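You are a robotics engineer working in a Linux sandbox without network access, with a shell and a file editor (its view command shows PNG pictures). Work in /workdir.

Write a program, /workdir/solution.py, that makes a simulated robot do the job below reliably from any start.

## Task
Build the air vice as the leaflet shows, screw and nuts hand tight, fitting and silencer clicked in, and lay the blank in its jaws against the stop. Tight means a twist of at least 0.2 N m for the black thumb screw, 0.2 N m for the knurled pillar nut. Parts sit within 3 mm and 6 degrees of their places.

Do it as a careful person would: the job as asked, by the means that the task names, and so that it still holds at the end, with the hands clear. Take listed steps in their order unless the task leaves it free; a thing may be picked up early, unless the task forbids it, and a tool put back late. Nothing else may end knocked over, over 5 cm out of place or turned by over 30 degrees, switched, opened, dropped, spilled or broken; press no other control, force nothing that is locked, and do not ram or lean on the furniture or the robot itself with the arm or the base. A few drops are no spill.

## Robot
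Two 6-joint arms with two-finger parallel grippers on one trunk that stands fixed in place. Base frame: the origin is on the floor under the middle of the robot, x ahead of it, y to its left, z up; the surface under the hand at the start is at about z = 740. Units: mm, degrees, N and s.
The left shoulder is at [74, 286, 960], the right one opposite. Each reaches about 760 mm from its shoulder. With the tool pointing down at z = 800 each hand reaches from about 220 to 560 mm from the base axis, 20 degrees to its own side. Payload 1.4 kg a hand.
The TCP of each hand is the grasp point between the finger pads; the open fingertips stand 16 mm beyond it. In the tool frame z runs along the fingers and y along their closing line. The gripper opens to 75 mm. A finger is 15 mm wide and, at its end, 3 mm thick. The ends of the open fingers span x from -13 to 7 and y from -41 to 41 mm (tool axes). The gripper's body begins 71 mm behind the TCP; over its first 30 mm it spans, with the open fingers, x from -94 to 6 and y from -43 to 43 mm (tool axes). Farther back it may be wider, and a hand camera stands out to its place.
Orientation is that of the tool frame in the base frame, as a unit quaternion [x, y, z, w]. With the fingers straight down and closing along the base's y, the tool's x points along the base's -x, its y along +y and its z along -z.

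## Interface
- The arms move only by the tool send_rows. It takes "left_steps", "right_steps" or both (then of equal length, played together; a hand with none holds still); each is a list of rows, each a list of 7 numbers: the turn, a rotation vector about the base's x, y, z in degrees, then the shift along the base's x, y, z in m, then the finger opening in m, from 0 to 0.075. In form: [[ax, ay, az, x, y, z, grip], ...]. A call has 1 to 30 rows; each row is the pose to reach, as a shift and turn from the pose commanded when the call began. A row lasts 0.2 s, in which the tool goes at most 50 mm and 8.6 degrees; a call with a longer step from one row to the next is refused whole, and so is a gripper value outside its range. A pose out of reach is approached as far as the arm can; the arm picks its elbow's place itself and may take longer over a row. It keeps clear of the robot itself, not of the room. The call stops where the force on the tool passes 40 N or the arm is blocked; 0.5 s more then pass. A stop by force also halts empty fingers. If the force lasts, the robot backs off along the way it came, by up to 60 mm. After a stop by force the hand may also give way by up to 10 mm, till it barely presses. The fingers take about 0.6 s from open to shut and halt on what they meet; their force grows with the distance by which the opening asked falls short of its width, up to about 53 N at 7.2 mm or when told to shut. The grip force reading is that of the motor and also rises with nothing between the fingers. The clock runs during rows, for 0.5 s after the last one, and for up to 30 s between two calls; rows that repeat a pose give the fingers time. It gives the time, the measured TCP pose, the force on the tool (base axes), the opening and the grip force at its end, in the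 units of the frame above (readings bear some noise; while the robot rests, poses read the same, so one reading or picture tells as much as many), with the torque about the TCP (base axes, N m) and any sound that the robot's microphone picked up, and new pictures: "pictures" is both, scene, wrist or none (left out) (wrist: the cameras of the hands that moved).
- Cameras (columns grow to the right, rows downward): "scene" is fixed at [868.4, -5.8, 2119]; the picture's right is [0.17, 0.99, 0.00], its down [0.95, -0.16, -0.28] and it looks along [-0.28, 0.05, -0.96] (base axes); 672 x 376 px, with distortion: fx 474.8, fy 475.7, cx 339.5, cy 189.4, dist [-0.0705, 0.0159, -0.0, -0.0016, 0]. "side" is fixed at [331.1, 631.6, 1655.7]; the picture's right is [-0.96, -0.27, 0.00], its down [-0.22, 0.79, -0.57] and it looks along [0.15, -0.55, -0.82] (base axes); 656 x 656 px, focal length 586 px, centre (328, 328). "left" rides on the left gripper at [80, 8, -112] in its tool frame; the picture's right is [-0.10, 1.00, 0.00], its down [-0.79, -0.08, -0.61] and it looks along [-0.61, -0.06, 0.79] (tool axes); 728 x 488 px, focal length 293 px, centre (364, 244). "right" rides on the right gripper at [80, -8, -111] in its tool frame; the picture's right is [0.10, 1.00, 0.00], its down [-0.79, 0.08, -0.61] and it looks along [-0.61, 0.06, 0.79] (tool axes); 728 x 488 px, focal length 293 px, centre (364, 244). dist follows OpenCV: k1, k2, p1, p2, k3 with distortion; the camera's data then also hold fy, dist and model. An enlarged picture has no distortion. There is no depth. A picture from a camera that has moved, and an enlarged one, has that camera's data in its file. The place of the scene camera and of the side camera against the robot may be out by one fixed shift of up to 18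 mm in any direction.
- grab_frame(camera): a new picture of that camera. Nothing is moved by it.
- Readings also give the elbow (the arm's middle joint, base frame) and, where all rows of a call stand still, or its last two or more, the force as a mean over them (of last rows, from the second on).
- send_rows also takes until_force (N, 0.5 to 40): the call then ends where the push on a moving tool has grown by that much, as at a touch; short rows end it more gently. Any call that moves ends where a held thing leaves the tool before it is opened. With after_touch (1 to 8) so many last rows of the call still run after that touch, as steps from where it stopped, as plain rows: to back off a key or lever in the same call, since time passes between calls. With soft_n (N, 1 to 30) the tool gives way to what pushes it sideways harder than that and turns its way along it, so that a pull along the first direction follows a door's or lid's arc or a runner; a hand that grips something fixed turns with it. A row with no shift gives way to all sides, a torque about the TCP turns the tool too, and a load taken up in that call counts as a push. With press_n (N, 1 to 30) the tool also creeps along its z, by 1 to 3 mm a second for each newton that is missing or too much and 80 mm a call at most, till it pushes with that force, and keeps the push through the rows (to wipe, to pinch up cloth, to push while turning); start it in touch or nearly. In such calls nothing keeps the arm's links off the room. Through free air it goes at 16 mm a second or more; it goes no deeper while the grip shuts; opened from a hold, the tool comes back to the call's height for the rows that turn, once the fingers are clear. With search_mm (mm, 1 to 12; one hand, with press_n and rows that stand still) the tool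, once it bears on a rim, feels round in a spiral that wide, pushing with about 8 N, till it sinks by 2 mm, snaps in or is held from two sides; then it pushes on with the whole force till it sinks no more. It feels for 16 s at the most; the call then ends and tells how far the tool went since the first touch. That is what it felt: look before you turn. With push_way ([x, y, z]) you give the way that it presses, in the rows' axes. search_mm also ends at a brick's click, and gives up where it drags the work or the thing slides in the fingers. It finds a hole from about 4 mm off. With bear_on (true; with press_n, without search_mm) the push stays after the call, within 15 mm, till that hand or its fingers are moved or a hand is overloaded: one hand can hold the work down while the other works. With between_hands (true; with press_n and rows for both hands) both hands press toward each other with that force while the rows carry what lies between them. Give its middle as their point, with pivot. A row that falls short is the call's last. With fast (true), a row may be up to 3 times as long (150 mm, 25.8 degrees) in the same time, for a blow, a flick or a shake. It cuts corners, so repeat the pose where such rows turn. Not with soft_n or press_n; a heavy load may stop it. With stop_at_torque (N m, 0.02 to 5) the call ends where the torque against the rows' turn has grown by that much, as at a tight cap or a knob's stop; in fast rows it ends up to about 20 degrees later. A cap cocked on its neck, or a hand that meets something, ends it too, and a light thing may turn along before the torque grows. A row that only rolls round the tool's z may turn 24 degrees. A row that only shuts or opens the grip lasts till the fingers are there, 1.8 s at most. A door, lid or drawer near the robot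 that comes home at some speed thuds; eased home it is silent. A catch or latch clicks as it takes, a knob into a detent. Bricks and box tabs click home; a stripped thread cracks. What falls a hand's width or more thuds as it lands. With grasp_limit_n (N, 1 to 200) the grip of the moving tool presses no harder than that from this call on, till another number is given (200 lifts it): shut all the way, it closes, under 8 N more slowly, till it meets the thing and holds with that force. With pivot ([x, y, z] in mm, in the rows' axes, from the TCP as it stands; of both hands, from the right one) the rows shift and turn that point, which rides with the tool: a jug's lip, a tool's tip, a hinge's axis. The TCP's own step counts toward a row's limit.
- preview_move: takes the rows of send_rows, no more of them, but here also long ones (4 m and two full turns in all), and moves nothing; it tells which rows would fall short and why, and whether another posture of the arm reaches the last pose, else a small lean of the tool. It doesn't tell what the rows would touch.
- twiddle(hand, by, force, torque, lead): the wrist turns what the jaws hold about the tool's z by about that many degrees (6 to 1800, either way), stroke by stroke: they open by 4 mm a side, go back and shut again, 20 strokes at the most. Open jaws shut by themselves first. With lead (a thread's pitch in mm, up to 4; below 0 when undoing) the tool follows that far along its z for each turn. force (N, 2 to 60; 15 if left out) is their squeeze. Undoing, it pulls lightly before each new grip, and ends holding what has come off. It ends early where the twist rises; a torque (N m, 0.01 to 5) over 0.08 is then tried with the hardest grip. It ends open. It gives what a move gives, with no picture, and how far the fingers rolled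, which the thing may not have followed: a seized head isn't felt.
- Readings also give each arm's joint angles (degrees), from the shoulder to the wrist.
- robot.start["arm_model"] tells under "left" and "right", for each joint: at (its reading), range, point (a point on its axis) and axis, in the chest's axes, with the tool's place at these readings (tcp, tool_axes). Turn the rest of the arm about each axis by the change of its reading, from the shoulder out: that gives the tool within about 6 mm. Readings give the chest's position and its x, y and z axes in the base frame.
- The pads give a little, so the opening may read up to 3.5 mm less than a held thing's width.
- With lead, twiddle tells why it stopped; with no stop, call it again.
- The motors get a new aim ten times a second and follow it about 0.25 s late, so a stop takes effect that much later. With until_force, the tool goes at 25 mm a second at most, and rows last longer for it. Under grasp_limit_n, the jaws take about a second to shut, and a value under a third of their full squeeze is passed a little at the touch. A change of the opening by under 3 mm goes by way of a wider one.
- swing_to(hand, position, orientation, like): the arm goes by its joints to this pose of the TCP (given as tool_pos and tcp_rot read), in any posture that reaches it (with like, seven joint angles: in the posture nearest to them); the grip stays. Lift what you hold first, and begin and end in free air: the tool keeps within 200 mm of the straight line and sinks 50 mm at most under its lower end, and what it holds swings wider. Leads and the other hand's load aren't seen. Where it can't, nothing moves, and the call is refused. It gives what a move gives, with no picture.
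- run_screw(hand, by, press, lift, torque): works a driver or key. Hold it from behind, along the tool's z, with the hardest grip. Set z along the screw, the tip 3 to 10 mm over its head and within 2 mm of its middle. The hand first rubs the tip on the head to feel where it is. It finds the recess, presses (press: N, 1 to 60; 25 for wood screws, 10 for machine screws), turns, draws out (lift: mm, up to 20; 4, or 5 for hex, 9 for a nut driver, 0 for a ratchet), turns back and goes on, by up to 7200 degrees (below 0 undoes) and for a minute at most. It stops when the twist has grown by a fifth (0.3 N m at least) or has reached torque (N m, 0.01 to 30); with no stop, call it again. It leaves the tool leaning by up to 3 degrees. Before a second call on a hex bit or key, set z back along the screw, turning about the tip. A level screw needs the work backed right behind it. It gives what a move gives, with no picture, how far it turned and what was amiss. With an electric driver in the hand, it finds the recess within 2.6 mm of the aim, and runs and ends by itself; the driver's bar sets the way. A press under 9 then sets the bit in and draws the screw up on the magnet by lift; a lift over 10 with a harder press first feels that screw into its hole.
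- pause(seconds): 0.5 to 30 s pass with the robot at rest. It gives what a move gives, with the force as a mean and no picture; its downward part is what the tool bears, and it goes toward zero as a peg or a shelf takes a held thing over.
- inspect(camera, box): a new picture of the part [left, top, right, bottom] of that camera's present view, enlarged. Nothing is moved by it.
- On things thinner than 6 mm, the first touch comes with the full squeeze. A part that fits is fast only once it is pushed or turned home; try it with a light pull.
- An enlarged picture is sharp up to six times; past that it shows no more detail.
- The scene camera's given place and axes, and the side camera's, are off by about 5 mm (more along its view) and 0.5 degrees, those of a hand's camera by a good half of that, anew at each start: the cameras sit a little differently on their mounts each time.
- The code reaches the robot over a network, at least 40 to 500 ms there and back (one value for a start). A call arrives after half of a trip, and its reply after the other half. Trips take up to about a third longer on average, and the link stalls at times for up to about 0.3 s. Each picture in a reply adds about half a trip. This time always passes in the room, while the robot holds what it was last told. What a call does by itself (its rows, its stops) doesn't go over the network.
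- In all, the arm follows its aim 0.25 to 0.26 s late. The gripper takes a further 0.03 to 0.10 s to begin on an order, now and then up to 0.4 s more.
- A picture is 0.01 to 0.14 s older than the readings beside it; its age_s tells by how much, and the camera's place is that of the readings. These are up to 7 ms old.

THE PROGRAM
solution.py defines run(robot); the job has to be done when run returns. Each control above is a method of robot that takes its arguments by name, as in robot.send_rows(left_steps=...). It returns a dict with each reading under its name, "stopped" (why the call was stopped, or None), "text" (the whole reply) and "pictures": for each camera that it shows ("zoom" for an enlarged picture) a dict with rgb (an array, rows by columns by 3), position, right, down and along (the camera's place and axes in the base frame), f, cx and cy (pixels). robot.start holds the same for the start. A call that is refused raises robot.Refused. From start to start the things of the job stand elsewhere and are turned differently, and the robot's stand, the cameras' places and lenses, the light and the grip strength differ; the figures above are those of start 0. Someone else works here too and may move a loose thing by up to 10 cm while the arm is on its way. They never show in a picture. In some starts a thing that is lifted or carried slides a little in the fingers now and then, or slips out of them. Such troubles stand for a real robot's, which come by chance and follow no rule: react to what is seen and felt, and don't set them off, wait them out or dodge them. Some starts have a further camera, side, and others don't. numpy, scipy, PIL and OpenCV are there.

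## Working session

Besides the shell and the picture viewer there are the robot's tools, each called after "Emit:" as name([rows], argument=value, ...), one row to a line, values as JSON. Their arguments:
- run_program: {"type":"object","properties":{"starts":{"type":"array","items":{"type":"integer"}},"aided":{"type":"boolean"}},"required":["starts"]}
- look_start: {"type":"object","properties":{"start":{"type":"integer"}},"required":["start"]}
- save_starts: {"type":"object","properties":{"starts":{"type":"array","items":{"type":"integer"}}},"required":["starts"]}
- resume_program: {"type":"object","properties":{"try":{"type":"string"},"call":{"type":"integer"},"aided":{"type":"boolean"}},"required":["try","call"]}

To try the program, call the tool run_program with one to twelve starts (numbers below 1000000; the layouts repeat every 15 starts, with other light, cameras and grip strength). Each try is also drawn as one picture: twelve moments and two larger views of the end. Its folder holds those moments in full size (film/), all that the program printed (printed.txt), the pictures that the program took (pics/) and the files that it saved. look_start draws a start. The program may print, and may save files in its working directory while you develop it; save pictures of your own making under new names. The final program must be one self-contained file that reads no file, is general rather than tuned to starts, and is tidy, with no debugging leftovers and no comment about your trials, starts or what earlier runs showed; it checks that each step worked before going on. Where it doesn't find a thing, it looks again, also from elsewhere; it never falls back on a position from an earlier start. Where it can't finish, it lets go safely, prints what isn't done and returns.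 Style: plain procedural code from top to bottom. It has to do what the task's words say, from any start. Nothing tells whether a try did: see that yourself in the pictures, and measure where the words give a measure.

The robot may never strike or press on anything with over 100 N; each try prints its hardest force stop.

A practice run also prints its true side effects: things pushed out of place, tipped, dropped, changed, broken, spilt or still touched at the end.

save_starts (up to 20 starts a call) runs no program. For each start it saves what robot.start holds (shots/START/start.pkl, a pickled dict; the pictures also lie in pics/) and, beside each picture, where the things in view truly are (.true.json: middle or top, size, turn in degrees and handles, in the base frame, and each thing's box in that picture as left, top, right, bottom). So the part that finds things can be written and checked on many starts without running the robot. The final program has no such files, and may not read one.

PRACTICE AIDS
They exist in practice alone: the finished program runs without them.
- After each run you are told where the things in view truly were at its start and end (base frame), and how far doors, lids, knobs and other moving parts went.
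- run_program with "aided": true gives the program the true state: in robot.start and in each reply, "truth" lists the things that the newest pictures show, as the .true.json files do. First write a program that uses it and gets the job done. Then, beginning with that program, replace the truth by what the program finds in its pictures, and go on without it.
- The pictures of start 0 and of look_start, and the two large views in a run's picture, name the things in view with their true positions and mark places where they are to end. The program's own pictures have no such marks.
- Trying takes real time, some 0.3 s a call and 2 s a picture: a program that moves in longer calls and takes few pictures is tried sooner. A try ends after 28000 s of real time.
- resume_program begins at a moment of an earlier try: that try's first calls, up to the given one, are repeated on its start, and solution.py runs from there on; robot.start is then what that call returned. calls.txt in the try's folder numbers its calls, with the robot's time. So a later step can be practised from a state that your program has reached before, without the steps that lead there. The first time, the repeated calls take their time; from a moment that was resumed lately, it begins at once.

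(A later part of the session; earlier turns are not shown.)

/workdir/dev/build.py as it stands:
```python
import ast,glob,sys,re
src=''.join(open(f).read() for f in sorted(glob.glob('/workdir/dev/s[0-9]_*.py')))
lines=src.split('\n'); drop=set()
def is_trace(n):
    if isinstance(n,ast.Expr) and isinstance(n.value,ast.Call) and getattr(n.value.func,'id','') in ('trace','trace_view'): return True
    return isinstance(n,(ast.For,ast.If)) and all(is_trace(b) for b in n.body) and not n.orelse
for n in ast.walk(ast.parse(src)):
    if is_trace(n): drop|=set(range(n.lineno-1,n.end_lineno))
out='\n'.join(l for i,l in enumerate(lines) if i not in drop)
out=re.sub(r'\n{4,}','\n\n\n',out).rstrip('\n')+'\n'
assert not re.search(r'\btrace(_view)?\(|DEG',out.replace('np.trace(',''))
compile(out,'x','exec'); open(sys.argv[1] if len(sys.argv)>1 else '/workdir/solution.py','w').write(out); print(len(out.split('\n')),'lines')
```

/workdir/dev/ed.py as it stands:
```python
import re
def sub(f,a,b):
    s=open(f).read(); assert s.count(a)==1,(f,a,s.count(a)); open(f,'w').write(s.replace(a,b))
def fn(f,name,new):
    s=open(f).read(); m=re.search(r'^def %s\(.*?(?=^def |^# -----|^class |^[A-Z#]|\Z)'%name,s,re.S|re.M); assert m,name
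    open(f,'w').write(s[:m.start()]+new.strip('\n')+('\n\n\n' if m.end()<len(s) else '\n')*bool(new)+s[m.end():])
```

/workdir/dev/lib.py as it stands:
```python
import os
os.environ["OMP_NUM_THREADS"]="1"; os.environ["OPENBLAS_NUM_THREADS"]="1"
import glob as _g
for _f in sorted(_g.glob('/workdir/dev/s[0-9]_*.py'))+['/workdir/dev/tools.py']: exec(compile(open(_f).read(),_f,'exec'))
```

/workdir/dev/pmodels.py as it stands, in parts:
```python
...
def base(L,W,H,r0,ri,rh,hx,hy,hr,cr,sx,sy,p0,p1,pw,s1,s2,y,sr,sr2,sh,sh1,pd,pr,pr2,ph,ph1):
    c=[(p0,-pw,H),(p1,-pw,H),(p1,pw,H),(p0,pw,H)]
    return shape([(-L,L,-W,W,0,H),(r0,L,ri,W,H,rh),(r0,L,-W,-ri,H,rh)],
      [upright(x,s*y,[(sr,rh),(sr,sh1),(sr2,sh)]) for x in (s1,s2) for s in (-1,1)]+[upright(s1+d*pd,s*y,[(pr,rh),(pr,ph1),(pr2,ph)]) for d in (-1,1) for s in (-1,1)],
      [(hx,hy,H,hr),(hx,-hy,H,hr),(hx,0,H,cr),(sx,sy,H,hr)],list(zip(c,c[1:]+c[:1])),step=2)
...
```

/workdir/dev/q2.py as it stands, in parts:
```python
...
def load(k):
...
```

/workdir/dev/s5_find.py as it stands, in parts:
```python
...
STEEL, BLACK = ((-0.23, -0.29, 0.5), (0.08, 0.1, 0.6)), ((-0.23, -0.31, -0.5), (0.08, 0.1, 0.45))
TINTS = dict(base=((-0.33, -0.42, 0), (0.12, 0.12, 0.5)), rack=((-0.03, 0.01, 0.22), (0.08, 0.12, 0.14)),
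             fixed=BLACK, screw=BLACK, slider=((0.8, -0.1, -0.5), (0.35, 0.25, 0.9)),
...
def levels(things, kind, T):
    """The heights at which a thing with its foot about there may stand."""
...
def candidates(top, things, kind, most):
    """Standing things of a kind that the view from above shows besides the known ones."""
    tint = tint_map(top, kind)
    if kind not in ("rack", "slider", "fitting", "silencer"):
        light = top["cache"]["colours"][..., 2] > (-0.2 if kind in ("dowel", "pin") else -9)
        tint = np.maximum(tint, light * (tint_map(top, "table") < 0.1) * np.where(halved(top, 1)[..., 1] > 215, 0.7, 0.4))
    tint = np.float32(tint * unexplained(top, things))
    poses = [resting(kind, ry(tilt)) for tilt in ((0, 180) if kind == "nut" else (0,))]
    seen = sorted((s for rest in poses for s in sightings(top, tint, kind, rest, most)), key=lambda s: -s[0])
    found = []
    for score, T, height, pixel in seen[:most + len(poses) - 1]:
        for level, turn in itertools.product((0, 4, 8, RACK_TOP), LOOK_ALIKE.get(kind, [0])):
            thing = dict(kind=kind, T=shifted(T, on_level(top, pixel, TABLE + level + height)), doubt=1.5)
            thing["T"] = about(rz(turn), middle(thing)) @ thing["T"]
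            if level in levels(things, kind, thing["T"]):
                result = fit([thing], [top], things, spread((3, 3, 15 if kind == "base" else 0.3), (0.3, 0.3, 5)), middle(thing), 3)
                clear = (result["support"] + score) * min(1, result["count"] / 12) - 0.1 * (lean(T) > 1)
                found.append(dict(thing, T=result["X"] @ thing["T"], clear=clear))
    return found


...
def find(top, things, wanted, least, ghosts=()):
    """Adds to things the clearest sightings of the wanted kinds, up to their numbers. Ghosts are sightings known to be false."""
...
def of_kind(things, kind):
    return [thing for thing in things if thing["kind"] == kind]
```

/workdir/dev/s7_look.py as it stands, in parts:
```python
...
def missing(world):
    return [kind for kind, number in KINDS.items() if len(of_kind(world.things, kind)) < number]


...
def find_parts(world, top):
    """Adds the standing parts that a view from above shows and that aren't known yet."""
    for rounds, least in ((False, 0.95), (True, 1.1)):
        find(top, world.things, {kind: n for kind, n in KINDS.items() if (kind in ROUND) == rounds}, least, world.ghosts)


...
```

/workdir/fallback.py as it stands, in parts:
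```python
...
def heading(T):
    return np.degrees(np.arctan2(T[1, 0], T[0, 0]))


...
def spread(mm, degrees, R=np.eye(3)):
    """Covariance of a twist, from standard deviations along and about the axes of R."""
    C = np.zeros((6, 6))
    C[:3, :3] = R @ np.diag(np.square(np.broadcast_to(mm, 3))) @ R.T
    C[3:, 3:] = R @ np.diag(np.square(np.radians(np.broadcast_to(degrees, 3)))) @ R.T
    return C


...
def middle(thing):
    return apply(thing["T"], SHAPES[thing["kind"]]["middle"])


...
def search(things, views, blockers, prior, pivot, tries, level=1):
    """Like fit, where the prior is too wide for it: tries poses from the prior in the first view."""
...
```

```bash
cd /workdir/dev; python3 - <<'E'
from ed import *
sub('s5_find.py','rack=((-0.03, 0.01, 0.22), (0.08, 0.12, 0.14))','rack=((-0.03, 0.03, 0.18), (0.08, 0.14, 0.18))')
sub('s5_find.py','''            if level in levels(things, kind, thing["T"]):
''','''            if level in levels(things, kind, thing["T"]):
                if kind == "rack":
                    thing["T"] = search([thing], [top], things, spread((12, 12, 0.3), (0.3, 0.3, 1.5)), middle(thing), 12)["X"] @ thing["T"]
''')
E
cat > z7.py <<'E'
from lib import *
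for k in sys.argv[1:]:
    w=pickle.load(open(f'/tmp/tops/{k}.pkl','rb')); old=of_kind(w.things,'rack'); w.things=[t for t in w.things if t['kind']!='rack']; t0=time.time()
    find(w.top,w.things,dict(rack=1),0.5); r=of_kind(w.things,'rack')[0]; t1=time.time()-t0; find_parts(w,w.top)
    print(k,'%.0fs %.2f'%(t1,r['clear']),(inv(w.base['T'])@r['T'])[:2,3].round(),round(heading(r['T'])),'moved',old and round(np.linalg.norm(middle(r)-middle(old[0])),1),missing(w),flush=True)
E
(OMP_NUM_THREADS=1 python3 z7.py 227 122 51 20 33 116 113 > /tmp/a.txt 2>&1 & OMP_NUM_THREADS=1 python3 z7.py 167 32 28 58 30 117 120 > /tmp/b.txt 2>&1; wait); cat /tmp/a.txt /tmp/b.txt
```

```text
227 14s 1.05 [ 306. -100.] -91 moved [] ['nut', 'silencer']
122 11s 1.12 [ 305. -100.] -90 moved 0.6 []
51 13s 1.16 [ 306. -101.] -90 moved 1.4 []
20 13s 1.13 [ 305. -100.] -90 moved 1.7 []
33 12s 1.08 [305. -90.] -88 moved 0.1 ['spacer', 'dowel']
116 15s 1.11 [290. -99.] -87 moved 0.1 ['nut', 'fitting']
113 15s 1.20 [ 306. -100.] -90 moved 0.7 ['nut']
167 11s 1.08 [303. -99.] -90 moved 13.2 ['silencer', 'dowel']
32 14s 1.20 [ 304. -101.] -90 moved 0.5 ['guard', 'keeper']
28 14s 1.22 [306. -99.] -90 moved 1.3 ['dowel']
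58 14s 1.21 [ 305. -100.] -90 moved 2.6 []
30 13s 1.12 [ 306. -100.] -90 moved 0.8 ['spacer', 'silencer']
117 15s 1.09 [ 302. -102.] -90 moved 0.7 ['spacer', 'silencer']
120 14s 1.19 [ 305. -100.] -90 moved 0.4 ['silencer']
```

Emit:
run_program(starts=[122,117,167,227,111,113,115,116])

```text
start 122: the program ran to its end; ended at 1699 s after 579 calls; force stops 0; side effects: none; picture: runs/061_start122/film.png
truly, at the start (base frame, mm): short dowel pin middle [583.0, -138.0, 755.0], turned 79.0 degrees; short dowel pin middle [401.0, -551.0, 755.0], turned 47.0 degrees; fixed jaw middle [260.0, -12.0, 756.0], turned 8.0 degrees; sliding jaw middle [256.0, 146.0, 756.0], turned 86.0 degrees; keeper strip middle [300.0, 241.0, 745.0], turned 149.0 degrees; stepped soft jaw middle [342.0, 168.0, 760.0], turned -51.0 degrees; keeper strip middle [489.0, 72.0, 745.0], turned -6.0 degrees; stepped soft jaw middle [403.0, 270.0, 760.0], turned 177.0 degrees; air cylinder middle [435.0, -310.0, 761.0], turned -85.0 degrees; rod guard middle [547.0, -370.0, 758.0], turned -25.0 degrees; orange tipped stop pin middle [257.0, -383.0, 777.0], turned -90.0 degrees; trial blank middle [566.0, -456.0, 750.0], turned -83.0 degrees; black thumb screw middle [290.0, -616.0, 773.0], turned 104.0 degrees; knurled pillar nut middle [299.0, -297.0, 774.0], turned 4.0 degrees; knurled pillar nut middle [313.0, -347.0, 774.0], turned -90.0 degrees; knurled pillar nut middle [300.0, -424.0, 774.0], turned 101.0 degrees
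truly, at the end (base frame, mm): short dowel pin middle [370.0, -302.0, 745.0], turned 89.0 degrees; short dowel pin middle [411.0, 16.0, 763.0], turned -13.0 degrees; fixed jaw middle [260.0, -12.0, 756.0], turned 8.0 degrees; sliding jaw middle [256.0, 146.0, 756.0], turned 86.0 degrees; keeper strip middle [300.0, 241.0, 745.0], turned 149.0 degrees; stepped soft jaw middle [342.0, 168.0, 760.0], turned -51.0 degrees; keeper strip middle [489.0, 72.0, 745.0], turned -6.0 degrees; stepped soft jaw middle [403.0, 270.0, 760.0], turned 177.0 degrees; air cylinder middle [534.0, 205.0, 761.0], turned -140.0 degrees; rod guard middle [547.0, -370.0, 758.0], turned -25.0 degrees; orange tipped stop pin middle [257.0, -383.0, 777.0], turned -90.0 degrees; trial blank middle [566.0, -456.0, 750.0], turned -83.0 degrees; black thumb screw middle [290.0, -616.0, 773.0], turned 104.0 degrees; knurled pillar nut middle [524.0, -265.0, 758.0], turned 113.0 degrees; knurled pillar nut middle [453.0, -424.0, 758.0], turned -170.0 degrees; knurled pillar nut middle [300.0, -424.0, 774.0], turned 101.0 degrees
CAPPED at 1 dowel {'real': 3300, 'troubles': -1}

start 117: the program ran to its end; ended at 2679 s after 967 calls; force stops 0; side effects: none; picture: runs/061_start117/film.png
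truly, at the start (base frame, mm): short dowel pin middle [400.0, 61.0, 755.0], turned 158.0 degrees; short dowel pin middle [488.0, 35.0, 755.0], turned -15.0 degrees; fixed jaw middle [467.0, 218.0, 756.0], turned 143.0 degrees; sliding jaw middle [564.0, 458.0, 756.0], turned -68.0 degrees; keeper strip middle [432.0, 430.0, 745.0], turned -67.0 degrees; stepped soft jaw middle [541.0, 317.0, 760.0], turned -1.0 degrees; keeper strip middle [746.0, 103.0, 745.0], turned -14.0 degrees; stepped soft jaw middle [688.0, 296.0, 760.0], turned -150.0 degrees; air cylinder middle [638.0, -175.0, 761.0], turned -77.0 degrees; rod guard middle [753.0, -144.0, 758.0], turned 176.0 degrees; orange tipped stop pin middle [457.0, -183.0, 777.0], turned -90.0 degrees; trial blank middle [620.0, -344.0, 750.0], turned -146.0 degrees; black thumb screw middle [508.0, -393.0, 773.0], turned 143.0 degrees; knurled pillar nut middle [490.0, -36.0, 758.0], turned 152.0 degrees; knurled pillar nut middle [513.0, -147.0, 774.0], turned -90.0 degrees; knurled pillar nut middle [492.0, -193.0, 774.0], turned -171.0 degrees
truly, at the end (base frame, mm): short dowel pin middle [559.0, 216.0, 763.0], turned 99.0 degrees; short dowel pin middle [611.0, 216.0, 763.0], turned 75.0 degrees; fixed jaw middle [585.0, 211.0, 778.0], turned -90.0 degrees; sliding jaw middle [645.0, 364.0, 756.0], turned 43.0 degrees; keeper strip middle [432.0, 430.0, 745.0], turned -67.0 degrees; stepped soft jaw middle [541.0, 317.0, 760.0], turned -1.0 degrees; keeper strip middle [448.0, 42.0, 745.0], turned -120.0 degrees; stepped soft jaw middle [716.0, 308.0, 750.0], turned -142.0 degrees; air cylinder middle [638.0, -175.0, 761.0], turned -77.0 degrees; rod guard middle [753.0, -144.0, 758.0], turned 176.0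 degrees; orange tipped stop pin middle [457.0, -183.0, 777.0], turned -90.0 degrees; trial blank middle [620.0, -344.0, 750.0], turned -146.0 degrees; black thumb screw middle [585.0, 216.0, 792.0], turned 135.0 degrees; knurled pillar nut middle [490.0, -36.0, 758.0], turned 152.0 degrees; knurled pillar nut middle [513.0, -147.0, 774.0], turned -90.0 degrees; knurled pillar nut middle [492.0, -193.0, 774.0], turned -171.0 degrees
CAPPED at 4 slider {'real': 3300, 'troubles': -1}

start 167: the program ran to its end; ended at 3045 s after 1233 calls; force stops 0; side effects: none; picture: runs/061_start167/film.png
truly, at the start (base frame, mm): short dowel pin middle [583.0, -138.0, 755.0], turned 79.0 degrees; short dowel pin middle [401.0, -551.0, 755.0], turned 47.0 degrees; fixed jaw middle [260.0, -12.0, 756.0], turned 8.0 degrees; sliding jaw middle [256.0, 146.0, 756.0], turned 86.0 degrees; keeper strip middle [300.0, 241.0, 745.0], turned 149.0 degrees; stepped soft jaw middle [342.0, 168.0, 760.0], turned -51.0 degrees; keeper strip middle [489.0, 72.0, 745.0], turned -6.0 degrees; stepped soft jaw middle [403.0, 270.0, 760.0], turned 177.0 degrees; air cylinder middle [435.0, -310.0, 761.0], turned -85.0 degrees; rod guard middle [547.0, -370.0, 758.0], turned -25.0 degrees; orange tipped stop pin middle [257.0, -383.0, 777.0], turned -90.0 degrees; trial blank middle [566.0, -456.0, 750.0], turned -83.0 degrees; black thumb screw middle [290.0, -616.0, 773.0], turned 104.0 degrees; knurled pillar nut middle [299.0, -297.0, 774.0], turned 4.0 degrees; knurled pillar nut middle [313.0, -347.0, 774.0], turned -90.0 degrees; knurled pillar nut middle [300.0, -424.0, 774.0], turned 101.0 degrees
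truly, at the end (base frame, mm): short dowel pin middle [411.0, 16.0, 763.0], turned 11.0 degrees; short dowel pin middle [359.0, 16.0, 763.0], turned 153.0 degrees; fixed jaw middle [385.0, 11.0, 778.0], turned -90.0 degrees; sliding jaw middle [385.0, -102.0, 778.0], turned -90.0 degrees; keeper strip middle [425.0, 110.0, 745.0], turned -60.0 degrees; stepped soft jaw middle [342.0, 168.0, 760.0], turned -51.0 degrees; keeper strip middle [424.0, -101.0, 785.0], turned -90.0 degrees; stepped soft jaw middle [403.0, 270.0, 760.0], turned 177.0 degrees; air cylinder middle [543.0, -118.0, 761.0], turned 160.0 degrees; rod guard middle [547.0, -370.0, 758.0], turned -25.0 degrees; orange tipped stop pin middle [257.0, -383.0, 777.0], turned -90.0 degrees; trial blank middle [566.0, -456.0, 750.0], turned -83.0 degrees; black thumb screw middle [385.0, 16.0, 792.0], turned 46.0 degrees; knurled pillar nut middle [454.0, -516.0, 751.0], turned -52.0 degrees; knurled pillar nut middle [393.0, -596.0, 758.0], turned 141.0 degrees; knurled pillar nut middle [300.0, -424.0, 774.0], turned 101.0 degrees
CAPPED at 5 keeper {'real': 3300, 'troubles': 1}

start 227: the program ran to its end; ended at 2440 s after 1041 calls; force stops 0; side effects: none; picture: runs/061_start227/film.png
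truly, at the start (base frame, mm): short dowel pin middle [583.0, -138.0, 755.0], turned 79.0 degrees; short dowel pin middle [401.0, -551.0, 755.0], turned 47.0 degrees; fixed jaw middle [260.0, -12.0, 756.0], turned 8.0 degrees; sliding jaw middle [256.0, 146.0, 756.0], turned 86.0 degrees; keeper strip middle [300.0, 241.0, 745.0], turned 149.0 degrees; stepped soft jaw middle [342.0, 168.0, 760.0], turned -51.0 degrees; keeper strip middle [489.0, 72.0, 745.0], turned -6.0 degrees; stepped soft jaw middle [403.0, 270.0, 760.0], turned 177.0 degrees; air cylinder middle [435.0, -310.0, 761.0], turned -85.0 degrees; rod guard middle [547.0, -370.0, 758.0], turned -25.0 degrees; orange tipped stop pin middle [257.0, -383.0, 777.0], turned -90.0 degrees; trial blank middle [566.0, -456.0, 750.0], turned -83.0 degrees; black thumb screw middle [290.0, -616.0, 773.0], turned 104.0 degrees; knurled pillar nut middle [299.0, -297.0, 774.0], turned 4.0 degrees; knurled pillar nut middle [313.0, -347.0, 774.0], turned -90.0 degrees; knurled pillar nut middle [300.0, -424.0, 774.0], turned 101.0 degrees
truly, at the end (base frame, mm): short dowel pin middle [411.0, 16.0, 763.0], turned 159.0 degrees; short dowel pin middle [359.0, 16.0, 763.0], turned -85.0 degrees; fixed jaw middle [384.0, 11.0, 778.0], turned -92.0 degrees; sliding jaw middle [385.0, -103.0, 778.0], turned -90.0 degrees; keeper strip middle [340.0, -113.0, 773.0], turned 89.0 degrees; stepped soft jaw middle [383.0, -10.0, 782.0], turned -92.0 degrees; keeper strip middle [430.0, -113.0, 773.0], turned -89.0 degrees; stepped soft jaw middle [384.0, -81.0, 782.0], turned 90.0 degrees; air cylinder middle [385.0, -168.0, 783.0], turned -90.0 degrees; rod guard middle [385.0, -144.0, 780.0], turned -90.0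 degrees; orange tipped stop pin middle [257.0, -383.0, 777.0], turned -90.0 degrees; trial blank middle [566.0, -456.0, 750.0], turned -83.0 degrees; black thumb screw middle [385.0, 16.0, 792.0], turned 13.0 degrees; knurled pillar nut middle [437.0, -113.0, 804.0], turned 83.0 degrees; knurled pillar nut middle [529.0, -99.0, 758.0], turned -59.0 degrees; knurled pillar nut middle [569.0, -330.0, 751.0], turned -125.0 degrees
CAPPED at 15 silencer {'real': 3300, 'troubles': -1}

start 111: the program ran to its end; ended at 1656 s after 834 calls; force stops 0; side effects: none; picture: runs/061_start111/film.png
truly, at the start (base frame, mm): short dowel pin middle [693.0, -14.0, 755.0], turned 126.0 degrees; short dowel pin middle [559.0, -388.0, 755.0], turned 71.0 degrees; fixed jaw middle [460.0, 374.0, 756.0], turned 179.0 degrees; sliding jaw middle [393.0, 405.0, 756.0], turned 159.0 degrees; keeper strip middle [661.0, 347.0, 745.0], turned -167.0 degrees; stepped soft jaw middle [587.0, 414.0, 760.0], turned 8.0 degrees; keeper strip middle [388.0, 215.0, 745.0], turned 13.0 degrees; stepped soft jaw middle [478.0, 475.0, 760.0], turned -43.0 degrees; air cylinder middle [582.0, -100.0, 761.0], turned -88.0 degrees; rod guard middle [496.0, -344.0, 758.0], turned 64.0 degrees; orange tipped stop pin middle [407.0, -133.0, 777.0], turned -90.0 degrees; trial blank middle [782.0, -186.0, 750.0], turned -99.0 degrees; black thumb screw middle [564.0, -272.0, 773.0], turned 61.0 degrees; knurled pillar nut middle [463.0, -43.0, 774.0], turned -90.0 degrees; knurled pillar nut middle [463.0, -97.0, 774.0], turned -90.0 degrees; knurled pillar nut middle [463.0, -151.0, 774.0], turned -90.0 degrees
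truly, at the end (base frame, mm): short dowel pin middle [561.0, 266.0, 763.0], turned 169.0 degrees; short dowel pin middle [509.0, 266.0, 763.0], turned 79.0 degrees; fixed jaw middle [535.0, 261.0, 778.0], turned -90.0 degrees; sliding jaw middle [534.0, 147.0, 778.0], turned -90.0 degrees; keeper strip middle [490.0, 137.0, 773.0], turned 90.0 degrees; stepped soft jaw middle [536.0, 241.0, 782.0], turned -90.0 degrees; keeper strip middle [580.0, 137.0, 773.0], turned -90.0 degrees; stepped soft jaw middle [507.0, 205.0, 772.0], turned -5.0 degrees; air cylinder middle [534.0, 82.0, 783.0], turned -90.0 degrees; rod guard middle [496.0, -344.0, 758.0], turned 64.0 degrees; orange tipped stop pin middle [407.0, -133.0, 777.0], turned -90.0 degrees; trial blank middle [782.0, -186.0, 750.0], turned -99.0 degrees; black thumb screw middle [535.0, 266.0, 792.0], turned 0.0 degrees; knurled pillar nut middle [587.0, 137.0, 804.0], turned -124.0 degrees; knurled pillar nut middle [462.0, -97.0, 774.0], turned -91.0 degrees; knurled pillar nut middle [463.0, -151.0, 774.0], turned -90.0 degrees
CAPPED at 13 soft {'real': 3300, 'troubles': -1}

start 113: the program ran to its end; ended at 801 s after 349 calls; force stops 0; side effects: none; picture: runs/061_start113/film.png
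truly, at the start (base frame, mm): short dowel pin middle [425.0, 197.0, 755.0], turned 72.0 degrees; short dowel pin middle [385.0, 93.0, 755.0], turned 159.0 degrees; fixed jaw middle [492.0, 394.0, 756.0], turned 151.0 degrees; sliding jaw middle [394.0, 434.0, 756.0], turned 47.0 degrees; keeper strip middle [652.0, 467.0, 745.0], turned -65.0 degrees; stepped soft jaw middle [574.0, 365.0, 760.0], turned 164.0 degrees; keeper strip middle [723.0, 120.0, 745.0], turned -11.0 degrees; stepped soft jaw middle [532.0, 522.0, 760.0], turned 162.0 degrees; air cylinder middle [621.0, -79.0, 761.0], turned -24.0 degrees; rod guard middle [625.0, -233.0, 758.0], turned -46.0 degrees; orange tipped stop pin middle [407.0, -133.0, 777.0], turned -90.0 degrees; trial blank middle [749.0, -219.0, 750.0], turned 6.0 degrees; black thumb screw middle [510.0, -334.0, 773.0], turned -42.0 degrees; knurled pillar nut middle [467.0, -5.0, 767.0], turned -75.0 degrees; knurled pillar nut middle [472.0, -64.0, 774.0], turned 3.0 degrees; knurled pillar nut middle [455.0, -125.0, 774.0], turned 144.0 degrees
truly, at the end (base frame, mm): short dowel pin middle [561.0, 266.0, 763.0], turned 82.0 degrees; short dowel pin middle [519.0, 268.0, 767.0], turned -79.0 degrees; fixed jaw middle [492.0, 394.0, 756.0], turned 151.0 degrees; sliding jaw middle [394.0, 434.0, 756.0], turned 47.0 degrees; keeper strip middle [652.0, 467.0, 745.0], turned -65.0 degrees; stepped soft jaw middle [574.0, 365.0, 760.0], turned 164.0 degrees; keeper strip middle [723.0, 120.0, 745.0], turned -11.0 degrees; stepped soft jaw middle [532.0, 522.0, 760.0], turned 162.0 degrees; air cylinder middle [621.0, -79.0, 761.0], turned -24.0 degrees; rod guard middle [625.0, -233.0, 758.0], turned -46.0 degrees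; orange tipped stop pin middle [407.0, -133.0, 777.0], turned -90.0 degrees; trial blank middle [749.0, -219.0, 750.0], turned 6.0 degrees; black thumb screw middle [510.0, -334.0, 773.0], turned -42.0 degrees; knurled pillar nut middle [467.0, -5.0, 767.0], turned -75.0 degrees; knurled pillar nut middle [472.0, -64.0, 774.0], turned 3.0 degrees; knurled pillar nut middle [455.0, -125.0, 774.0], turned 144.0 degrees
CAPPED at 1 dowel {'real': 3300, 'troubles': -1}

start 115: the program ran to its end; ended at 1872 s after 844 calls; force stops 0; side effects: none; picture: runs/061_start115/film.png
truly, at the start (base frame, mm): short dowel pin middle [476.0, 305.0, 755.0], turned -50.0 degrees; short dowel pin middle [440.0, 74.0, 755.0], turned 77.0 degrees; fixed jaw middle [468.0, 396.0, 756.0], turned 178.0 degrees; sliding jaw middle [623.0, 538.0, 756.0], turned -13.0 degrees; keeper strip middle [452.0, 172.0, 745.0], turned -161.0 degrees; stepped soft jaw middle [665.0, 417.0, 760.0], turned -32.0 degrees; keeper strip middle [714.0, 277.0, 745.0], turned 63.0 degrees; stepped soft jaw middle [468.0, 537.0, 760.0], turned 169.0 degrees; air cylinder middle [718.0, -120.0, 761.0], turned 179.0 degrees; rod guard middle [619.0, -3.0, 758.0], turned -140.0 degrees; orange tipped stop pin middle [457.0, -83.0, 777.0], turned -90.0 degrees; trial blank middle [610.0, -105.0, 750.0], turned -75.0 degrees; black thumb screw middle [564.0, -320.0, 773.0], turned 170.0 degrees; knurled pillar nut middle [487.0, 75.0, 758.0], turned -172.0 degrees; knurled pillar nut middle [534.0, -50.0, 774.0], turned -134.0 degrees; knurled pillar nut middle [513.0, -101.0, 774.0], turned -90.0 degrees
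truly, at the end (base frame, mm): short dowel pin middle [521.0, 249.0, 767.0], turned -149.0 degrees; short dowel pin middle [611.0, 316.0, 763.0], turned -169.0 degrees; fixed jaw middle [584.0, 312.0, 778.0], turned -91.0 degrees; sliding jaw middle [585.0, 196.0, 778.0], turned -90.0 degrees; keeper strip middle [630.0, 188.0, 773.0], turned -91.0 degrees; stepped soft jaw middle [585.0, 218.0, 782.0], turned 91.0 degrees; keeper strip middle [539.0, 187.0, 773.0], turned 90.0 degrees; stepped soft jaw middle [585.0, 291.0, 782.0], turned -91.0 degrees; air cylinder middle [584.0, 131.0, 783.0], turned -90.0 degrees; rod guard middle [579.0, 157.0, 793.0], turned -91.0 degrees; orange tipped stop pin middle [457.0, -83.0, 777.0], turned -90.0 degrees; trial blank middle [610.0, -105.0, 750.0], turned -75.0 degrees; black thumb screw middle [585.0, 316.0, 792.0], turned 176.0 degrees; knurled pillar nut middle [625.0, 153.0, 784.0], turned 42.0 degrees; knurled pillar nut middle [637.0, 187.0, 804.0], turned -105.0 degrees; knurled pillar nut middle [513.0, -101.0, 774.0], turned -90.0 degrees
CAPPED at 14 guard {'real': 3300, 'troubles': -1}

start 116: the program ran to its end; ended at 1353 s after 654 calls; force stops 0; side effects: none; picture: runs/061_start116/film.png
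truly, at the start (base frame, mm): short dowel pin middle [512.0, -262.0, 755.0], turned 59.0 degrees; short dowel pin middle [460.0, -470.0, 755.0], turned -87.0 degrees; fixed jaw middle [251.0, 208.0, 756.0], turned -8.0 degrees; sliding jaw middle [343.0, 312.0, 756.0], turned -158.0 degrees; keeper strip middle [530.0, 247.0, 745.0], turned -27.0 degrees; stepped soft jaw middle [490.0, 115.0, 760.0], turned -44.0 degrees; keeper strip middle [526.0, 34.0, 745.0], turned -110.0 degrees; stepped soft jaw middle [313.0, 89.0, 760.0], turned 163.0 degrees; air cylinder middle [453.0, -377.0, 761.0], turned -89.0 degrees; rod guard middle [592.0, -399.0, 758.0], turned 178.0 degrees; orange tipped stop pin middle [257.0, -369.0, 777.0], turned -87.0 degrees; trial blank middle [537.0, -495.0, 750.0], turned -151.0 degrees; black thumb screw middle [369.0, -526.0, 773.0], turned -14.0 degrees; knurled pillar nut middle [267.0, -201.0, 758.0], turned 90.0 degrees; knurled pillar nut middle [310.0, -330.0, 774.0], turned -87.0 degrees; knurled pillar nut middle [314.0, -384.0, 774.0], turned -87.0 degrees
truly, at the end (base frame, mm): short dowel pin middle [359.0, 16.0, 763.0], turned 63.0 degrees; short dowel pin middle [411.0, 16.0, 763.0], turned 46.0 degrees; fixed jaw middle [384.0, 11.0, 778.0], turned -90.0 degrees; sliding jaw middle [385.0, -103.0, 778.0], turned -90.0 degrees; keeper strip middle [340.0, -113.0, 773.0], turned 90.0 degrees; stepped soft jaw middle [490.0, 115.0, 760.0], turned -44.0 degrees; keeper strip middle [430.0, -113.0, 773.0], turned -90.0 degrees; stepped soft jaw middle [313.0, 89.0, 760.0], turned 163.0 degrees; air cylinder middle [453.0, -477.0, 765.0], turned 166.0 degrees; rod guard middle [592.0, -399.0, 758.0], turned 178.0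 degrees; orange tipped stop pin middle [257.0, -369.0, 777.0], turned -87.0 degrees; trial blank middle [538.0, -495.0, 750.0], turned -151.0 degrees; black thumb screw middle [385.0, 16.0, 792.0], turned -154.0 degrees; knurled pillar nut middle [267.0, -201.0, 758.0], turned 90.0 degrees; knurled pillar nut middle [535.0, -151.0, 758.0], turned -56.0 degrees; knurled pillar nut middle [314.0, -384.0, 774.0], turned -87.0 degrees
CAPPED at 7 cylinder {'real': 3300, 'troubles': -1}
```

```bash
cd /workdir; ls; wc -l dev/s*_*.py; cat dropsol.py | head -120
```

```text
__pycache__
bak
dev
devsol.py
dropsol.py
fallback.py
mont.py
pics
runs
shots
solution.py
start0
v
   191 dev/s1_geom.py
    58 dev/s2_shapes.py
   259 dev/s3_vision.py
    84 dev/s4_arm.py
   230 dev/s5_find.py
   275 dev/s6_move.py
   353 dev/s7_look.py
   209 dev/s8_plan.py
   655 dev/s9_work.py
  2314 total
import sys,os
sys.path.insert(0,'/workdir/dev')
import lib
from lib import *
def run(robot):
    LIMIT.update(real=3300,troubles=45)
    rng=np.random.default_rng(abs(hash(os.getcwd()))%9999)
    world=SimpleNamespace(robot=Spy(robot), arms=[make_arm("left", 1), make_arm("right", -1)], things=[], ghosts=[],barren=[], cameras={}, grasps={}, clicked=False)
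    put=lib.put_down; todo=[0]
    def dropping(world,arm,target,width):
        if todo[0] and (target.final or rng.random()<0.4):
            todo[0]=0
            way=way_to(world,arm,shifted(hand_for(arm,target.T),UP*(target.entry+20)))
            k=int(rng.integers(3,len(way)-1)); c=along(arm,way)[:k+2]
            with contextlib.suppress(Trouble): drive(world,arm,c,np.where(np.arange(len(c))<k,0,min(width+14,OPEN)))
            set_grip(world,arm,min(width+14,OPEN),min(width+14,OPEN)); set_grip(world,arm,0,0,0)
            trace('DROP',arm.held['kind'],(hand(arm)@arm.held['in_hand'])[:3,3].round())
            raise Trouble('drop')
        return put(world,arm,target,width)
    lib.put_down=dropping; lib.THREADED=(); lib.print=lambda *a,**k: print(*a,**k) if k else None
    try:
        wake(world)
        for k,step in enumerate(STEPS):
            if k in (9,10,11): continue
            todo[0]=rng.random()<0.75; LIMIT['troubles']=5
            if not fit_part(world,*step): print('FAILED',k); break
        else: print('ALL')
    except Cap: print('CAPPED at',k,step[0],LIMIT)
    except Exception as e:
        import traceback; trace(traceback.format_exc()); print('CRASH',repr(e))
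```

```bash
cd /workdir; python3 dev/build.py && ls -la solution.py; ls runs | tail -30; cat dev/S; cat dev/G
```

```text
2279 lines
-rw-r--r-- 1 agent agent 119653 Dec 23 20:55 solution.py
056_start86
056_start87
057_start110
057_start111
057_start112
057_start113
057_start114
057_start115
057_start116
057_start117
057_start119
057_start120
057_start122
057_start123
060_start111
060_start113
060_start115
060_start116
060_start117
060_start122
060_start167
060_start227
061_start111
061_start113
061_start115
061_start116
061_start117
061_start122
061_start167
061_start227
#!/bin/bash
for r in "$@"; do echo "== $r"; grep -E "TROUBLE|DONE" /workdir/runs/$r/log.txt | sed -E 's/^\[([0-9]+) [0-9]+s [0-9]+r\]/\1/; s/stopped in row [0-9]+ \((.)[a-z]* hand\): the/\1/' | cut -c1-48 | tr '\n' ';' | sed 's/TROUBLE/T/g; s/DONE //g; s/ the / /g'; echo; done
#!/bin/bash
# G run from to [extra grep -v patterns]: log between two calls
d=/workdir/runs/$1; a=$2; b=$3; shift 3; v="-e TEXT.left -e TEXT.right -e TEXT.stop"; for p in "$@"; do v="$v -e $p"; done
awk -v a=$a -v b=$b '{n=substr($1,2)+0} n>=a&&n<=b' $d/log.txt | grep -v $v | sed -E 's/  */ /g; s/\[ /[/g; s/^\[([0-9]+) [0-9]+s [0-9]+r\]/\1/; s/ \]/]/g' | cut -c1-${W:-130}
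```

```bash
cd /workdir; dev/S 061_start111 061_start113 061_start115 061_start116 061_start117 061_start122 061_start167 061_start227
```

```text
== 061_start111
68 T drop;124 dowel;134 T dowel is out of reach;155 T dowel is out of reach;176 T dowel is out of reach;228 T dowel is not where it was;287 T fingers have landed on something;340 dowel;357 fixed;368 T drop;432 T screw is not to be seen at its p;507 screw;528 slider;536 T drop;571 keeper;599 keeper;619 cylinder;630 T drop;675 nut;683 T drop;720 soft;729 T drop;750 T soft is out of reach;771 T soft is out of reach;792 T soft is out of reach;813 T soft is out of reach;834 T soft is out of reach;
== 061_start113
46 T drop;76 dowel;140 T drop;181 T dowel is not to be seen at its p;226 T dowel is not to be seen at its p;267 T dowel is not to be seen at its p;308 T dowel is not to be seen at its p;349 T dowel is not to be seen at its p;
== 061_start115
46 T drop;81 dowel;81 T dowel is out of reach;99 T dowel is out of reach;117 T dowel is out of reach;165 dowel;192 fixed;228 screw;244 slider;252 T drop;286 keeper;294 T drop;325 keeper;336 T drop;367 cylinder;378 T drop;412 nut;430 T drop;480 soft;499 T drop;542 soft;550 T drop;625 T guard is out of reach;685 T fingers missed guard;738 T guard is not where it was;791 T guard is not where it was;844 T guard is not where it was;
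== 061_start116
109 T drop;184 dowel;203 T drop;317 dowel;328 T drop;362 fixed;384 screw;395 T drop;429 slider;440 T drop;475 keeper;483 T drop;519 keeper;530 T drop;558 T cylinder is not where it was;582 T cylinder is not where it was;606 T cylinder is not where it was;630 T cylinder is not where it was;654 T cylinder is not where it was;
== 061_start117
54 T drop;94 dowel;164 T dowel is out of reach;260 T dowel is out of reach;356 T dowel is out of reach;406 dowel;428 T drop;484 fixed;495 T drop;547 screw;555 T drop;635 T slider is not to be seen at its ;718 T slider is not to be seen at its ;801 T slider is not to be seen at its ;884 T slider is not to be seen at its ;967 T slider is not to be seen at its ;
== 061_start122
57 dowel;65 T drop;231 T dowel is out of reach;318 T dowel is out of reach;405 T dowel is out of reach;492 T dowel is out of reach;579 T dowel is out of reach;
== 061_start167
58 T drop;147 dowel;155 T drop;233 T there is no room to put nut down;343 T dowel is not where it was;476 T dowel is not where it was;561 dowel;579 fixed;587 T drop;675 screw;683 T drop;755 slider;763 T drop;903 T keeper does not go into its plac;1049 T keeper does not go into its pla;1192 T keeper does not go into its pla;
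== 061_start227
75 T drop;136 dowel;144 T drop;262 dowel;270 T drop;299 fixed;307 T drop;369 screw;377 T drop;409 slider;426 keeper;446 keeper;457 T drop;491 cylinder;499 T drop;566 nut;590 soft;625 soft;636 T drop;682 guard;690 T drop;761 T silencer is not to be seen at it;831 T silencer is not to be seen at it;901 T silencer is not to be seen at it;971 T silencer is not to be seen at it;1041 T silencer is not to be seen at i;
```

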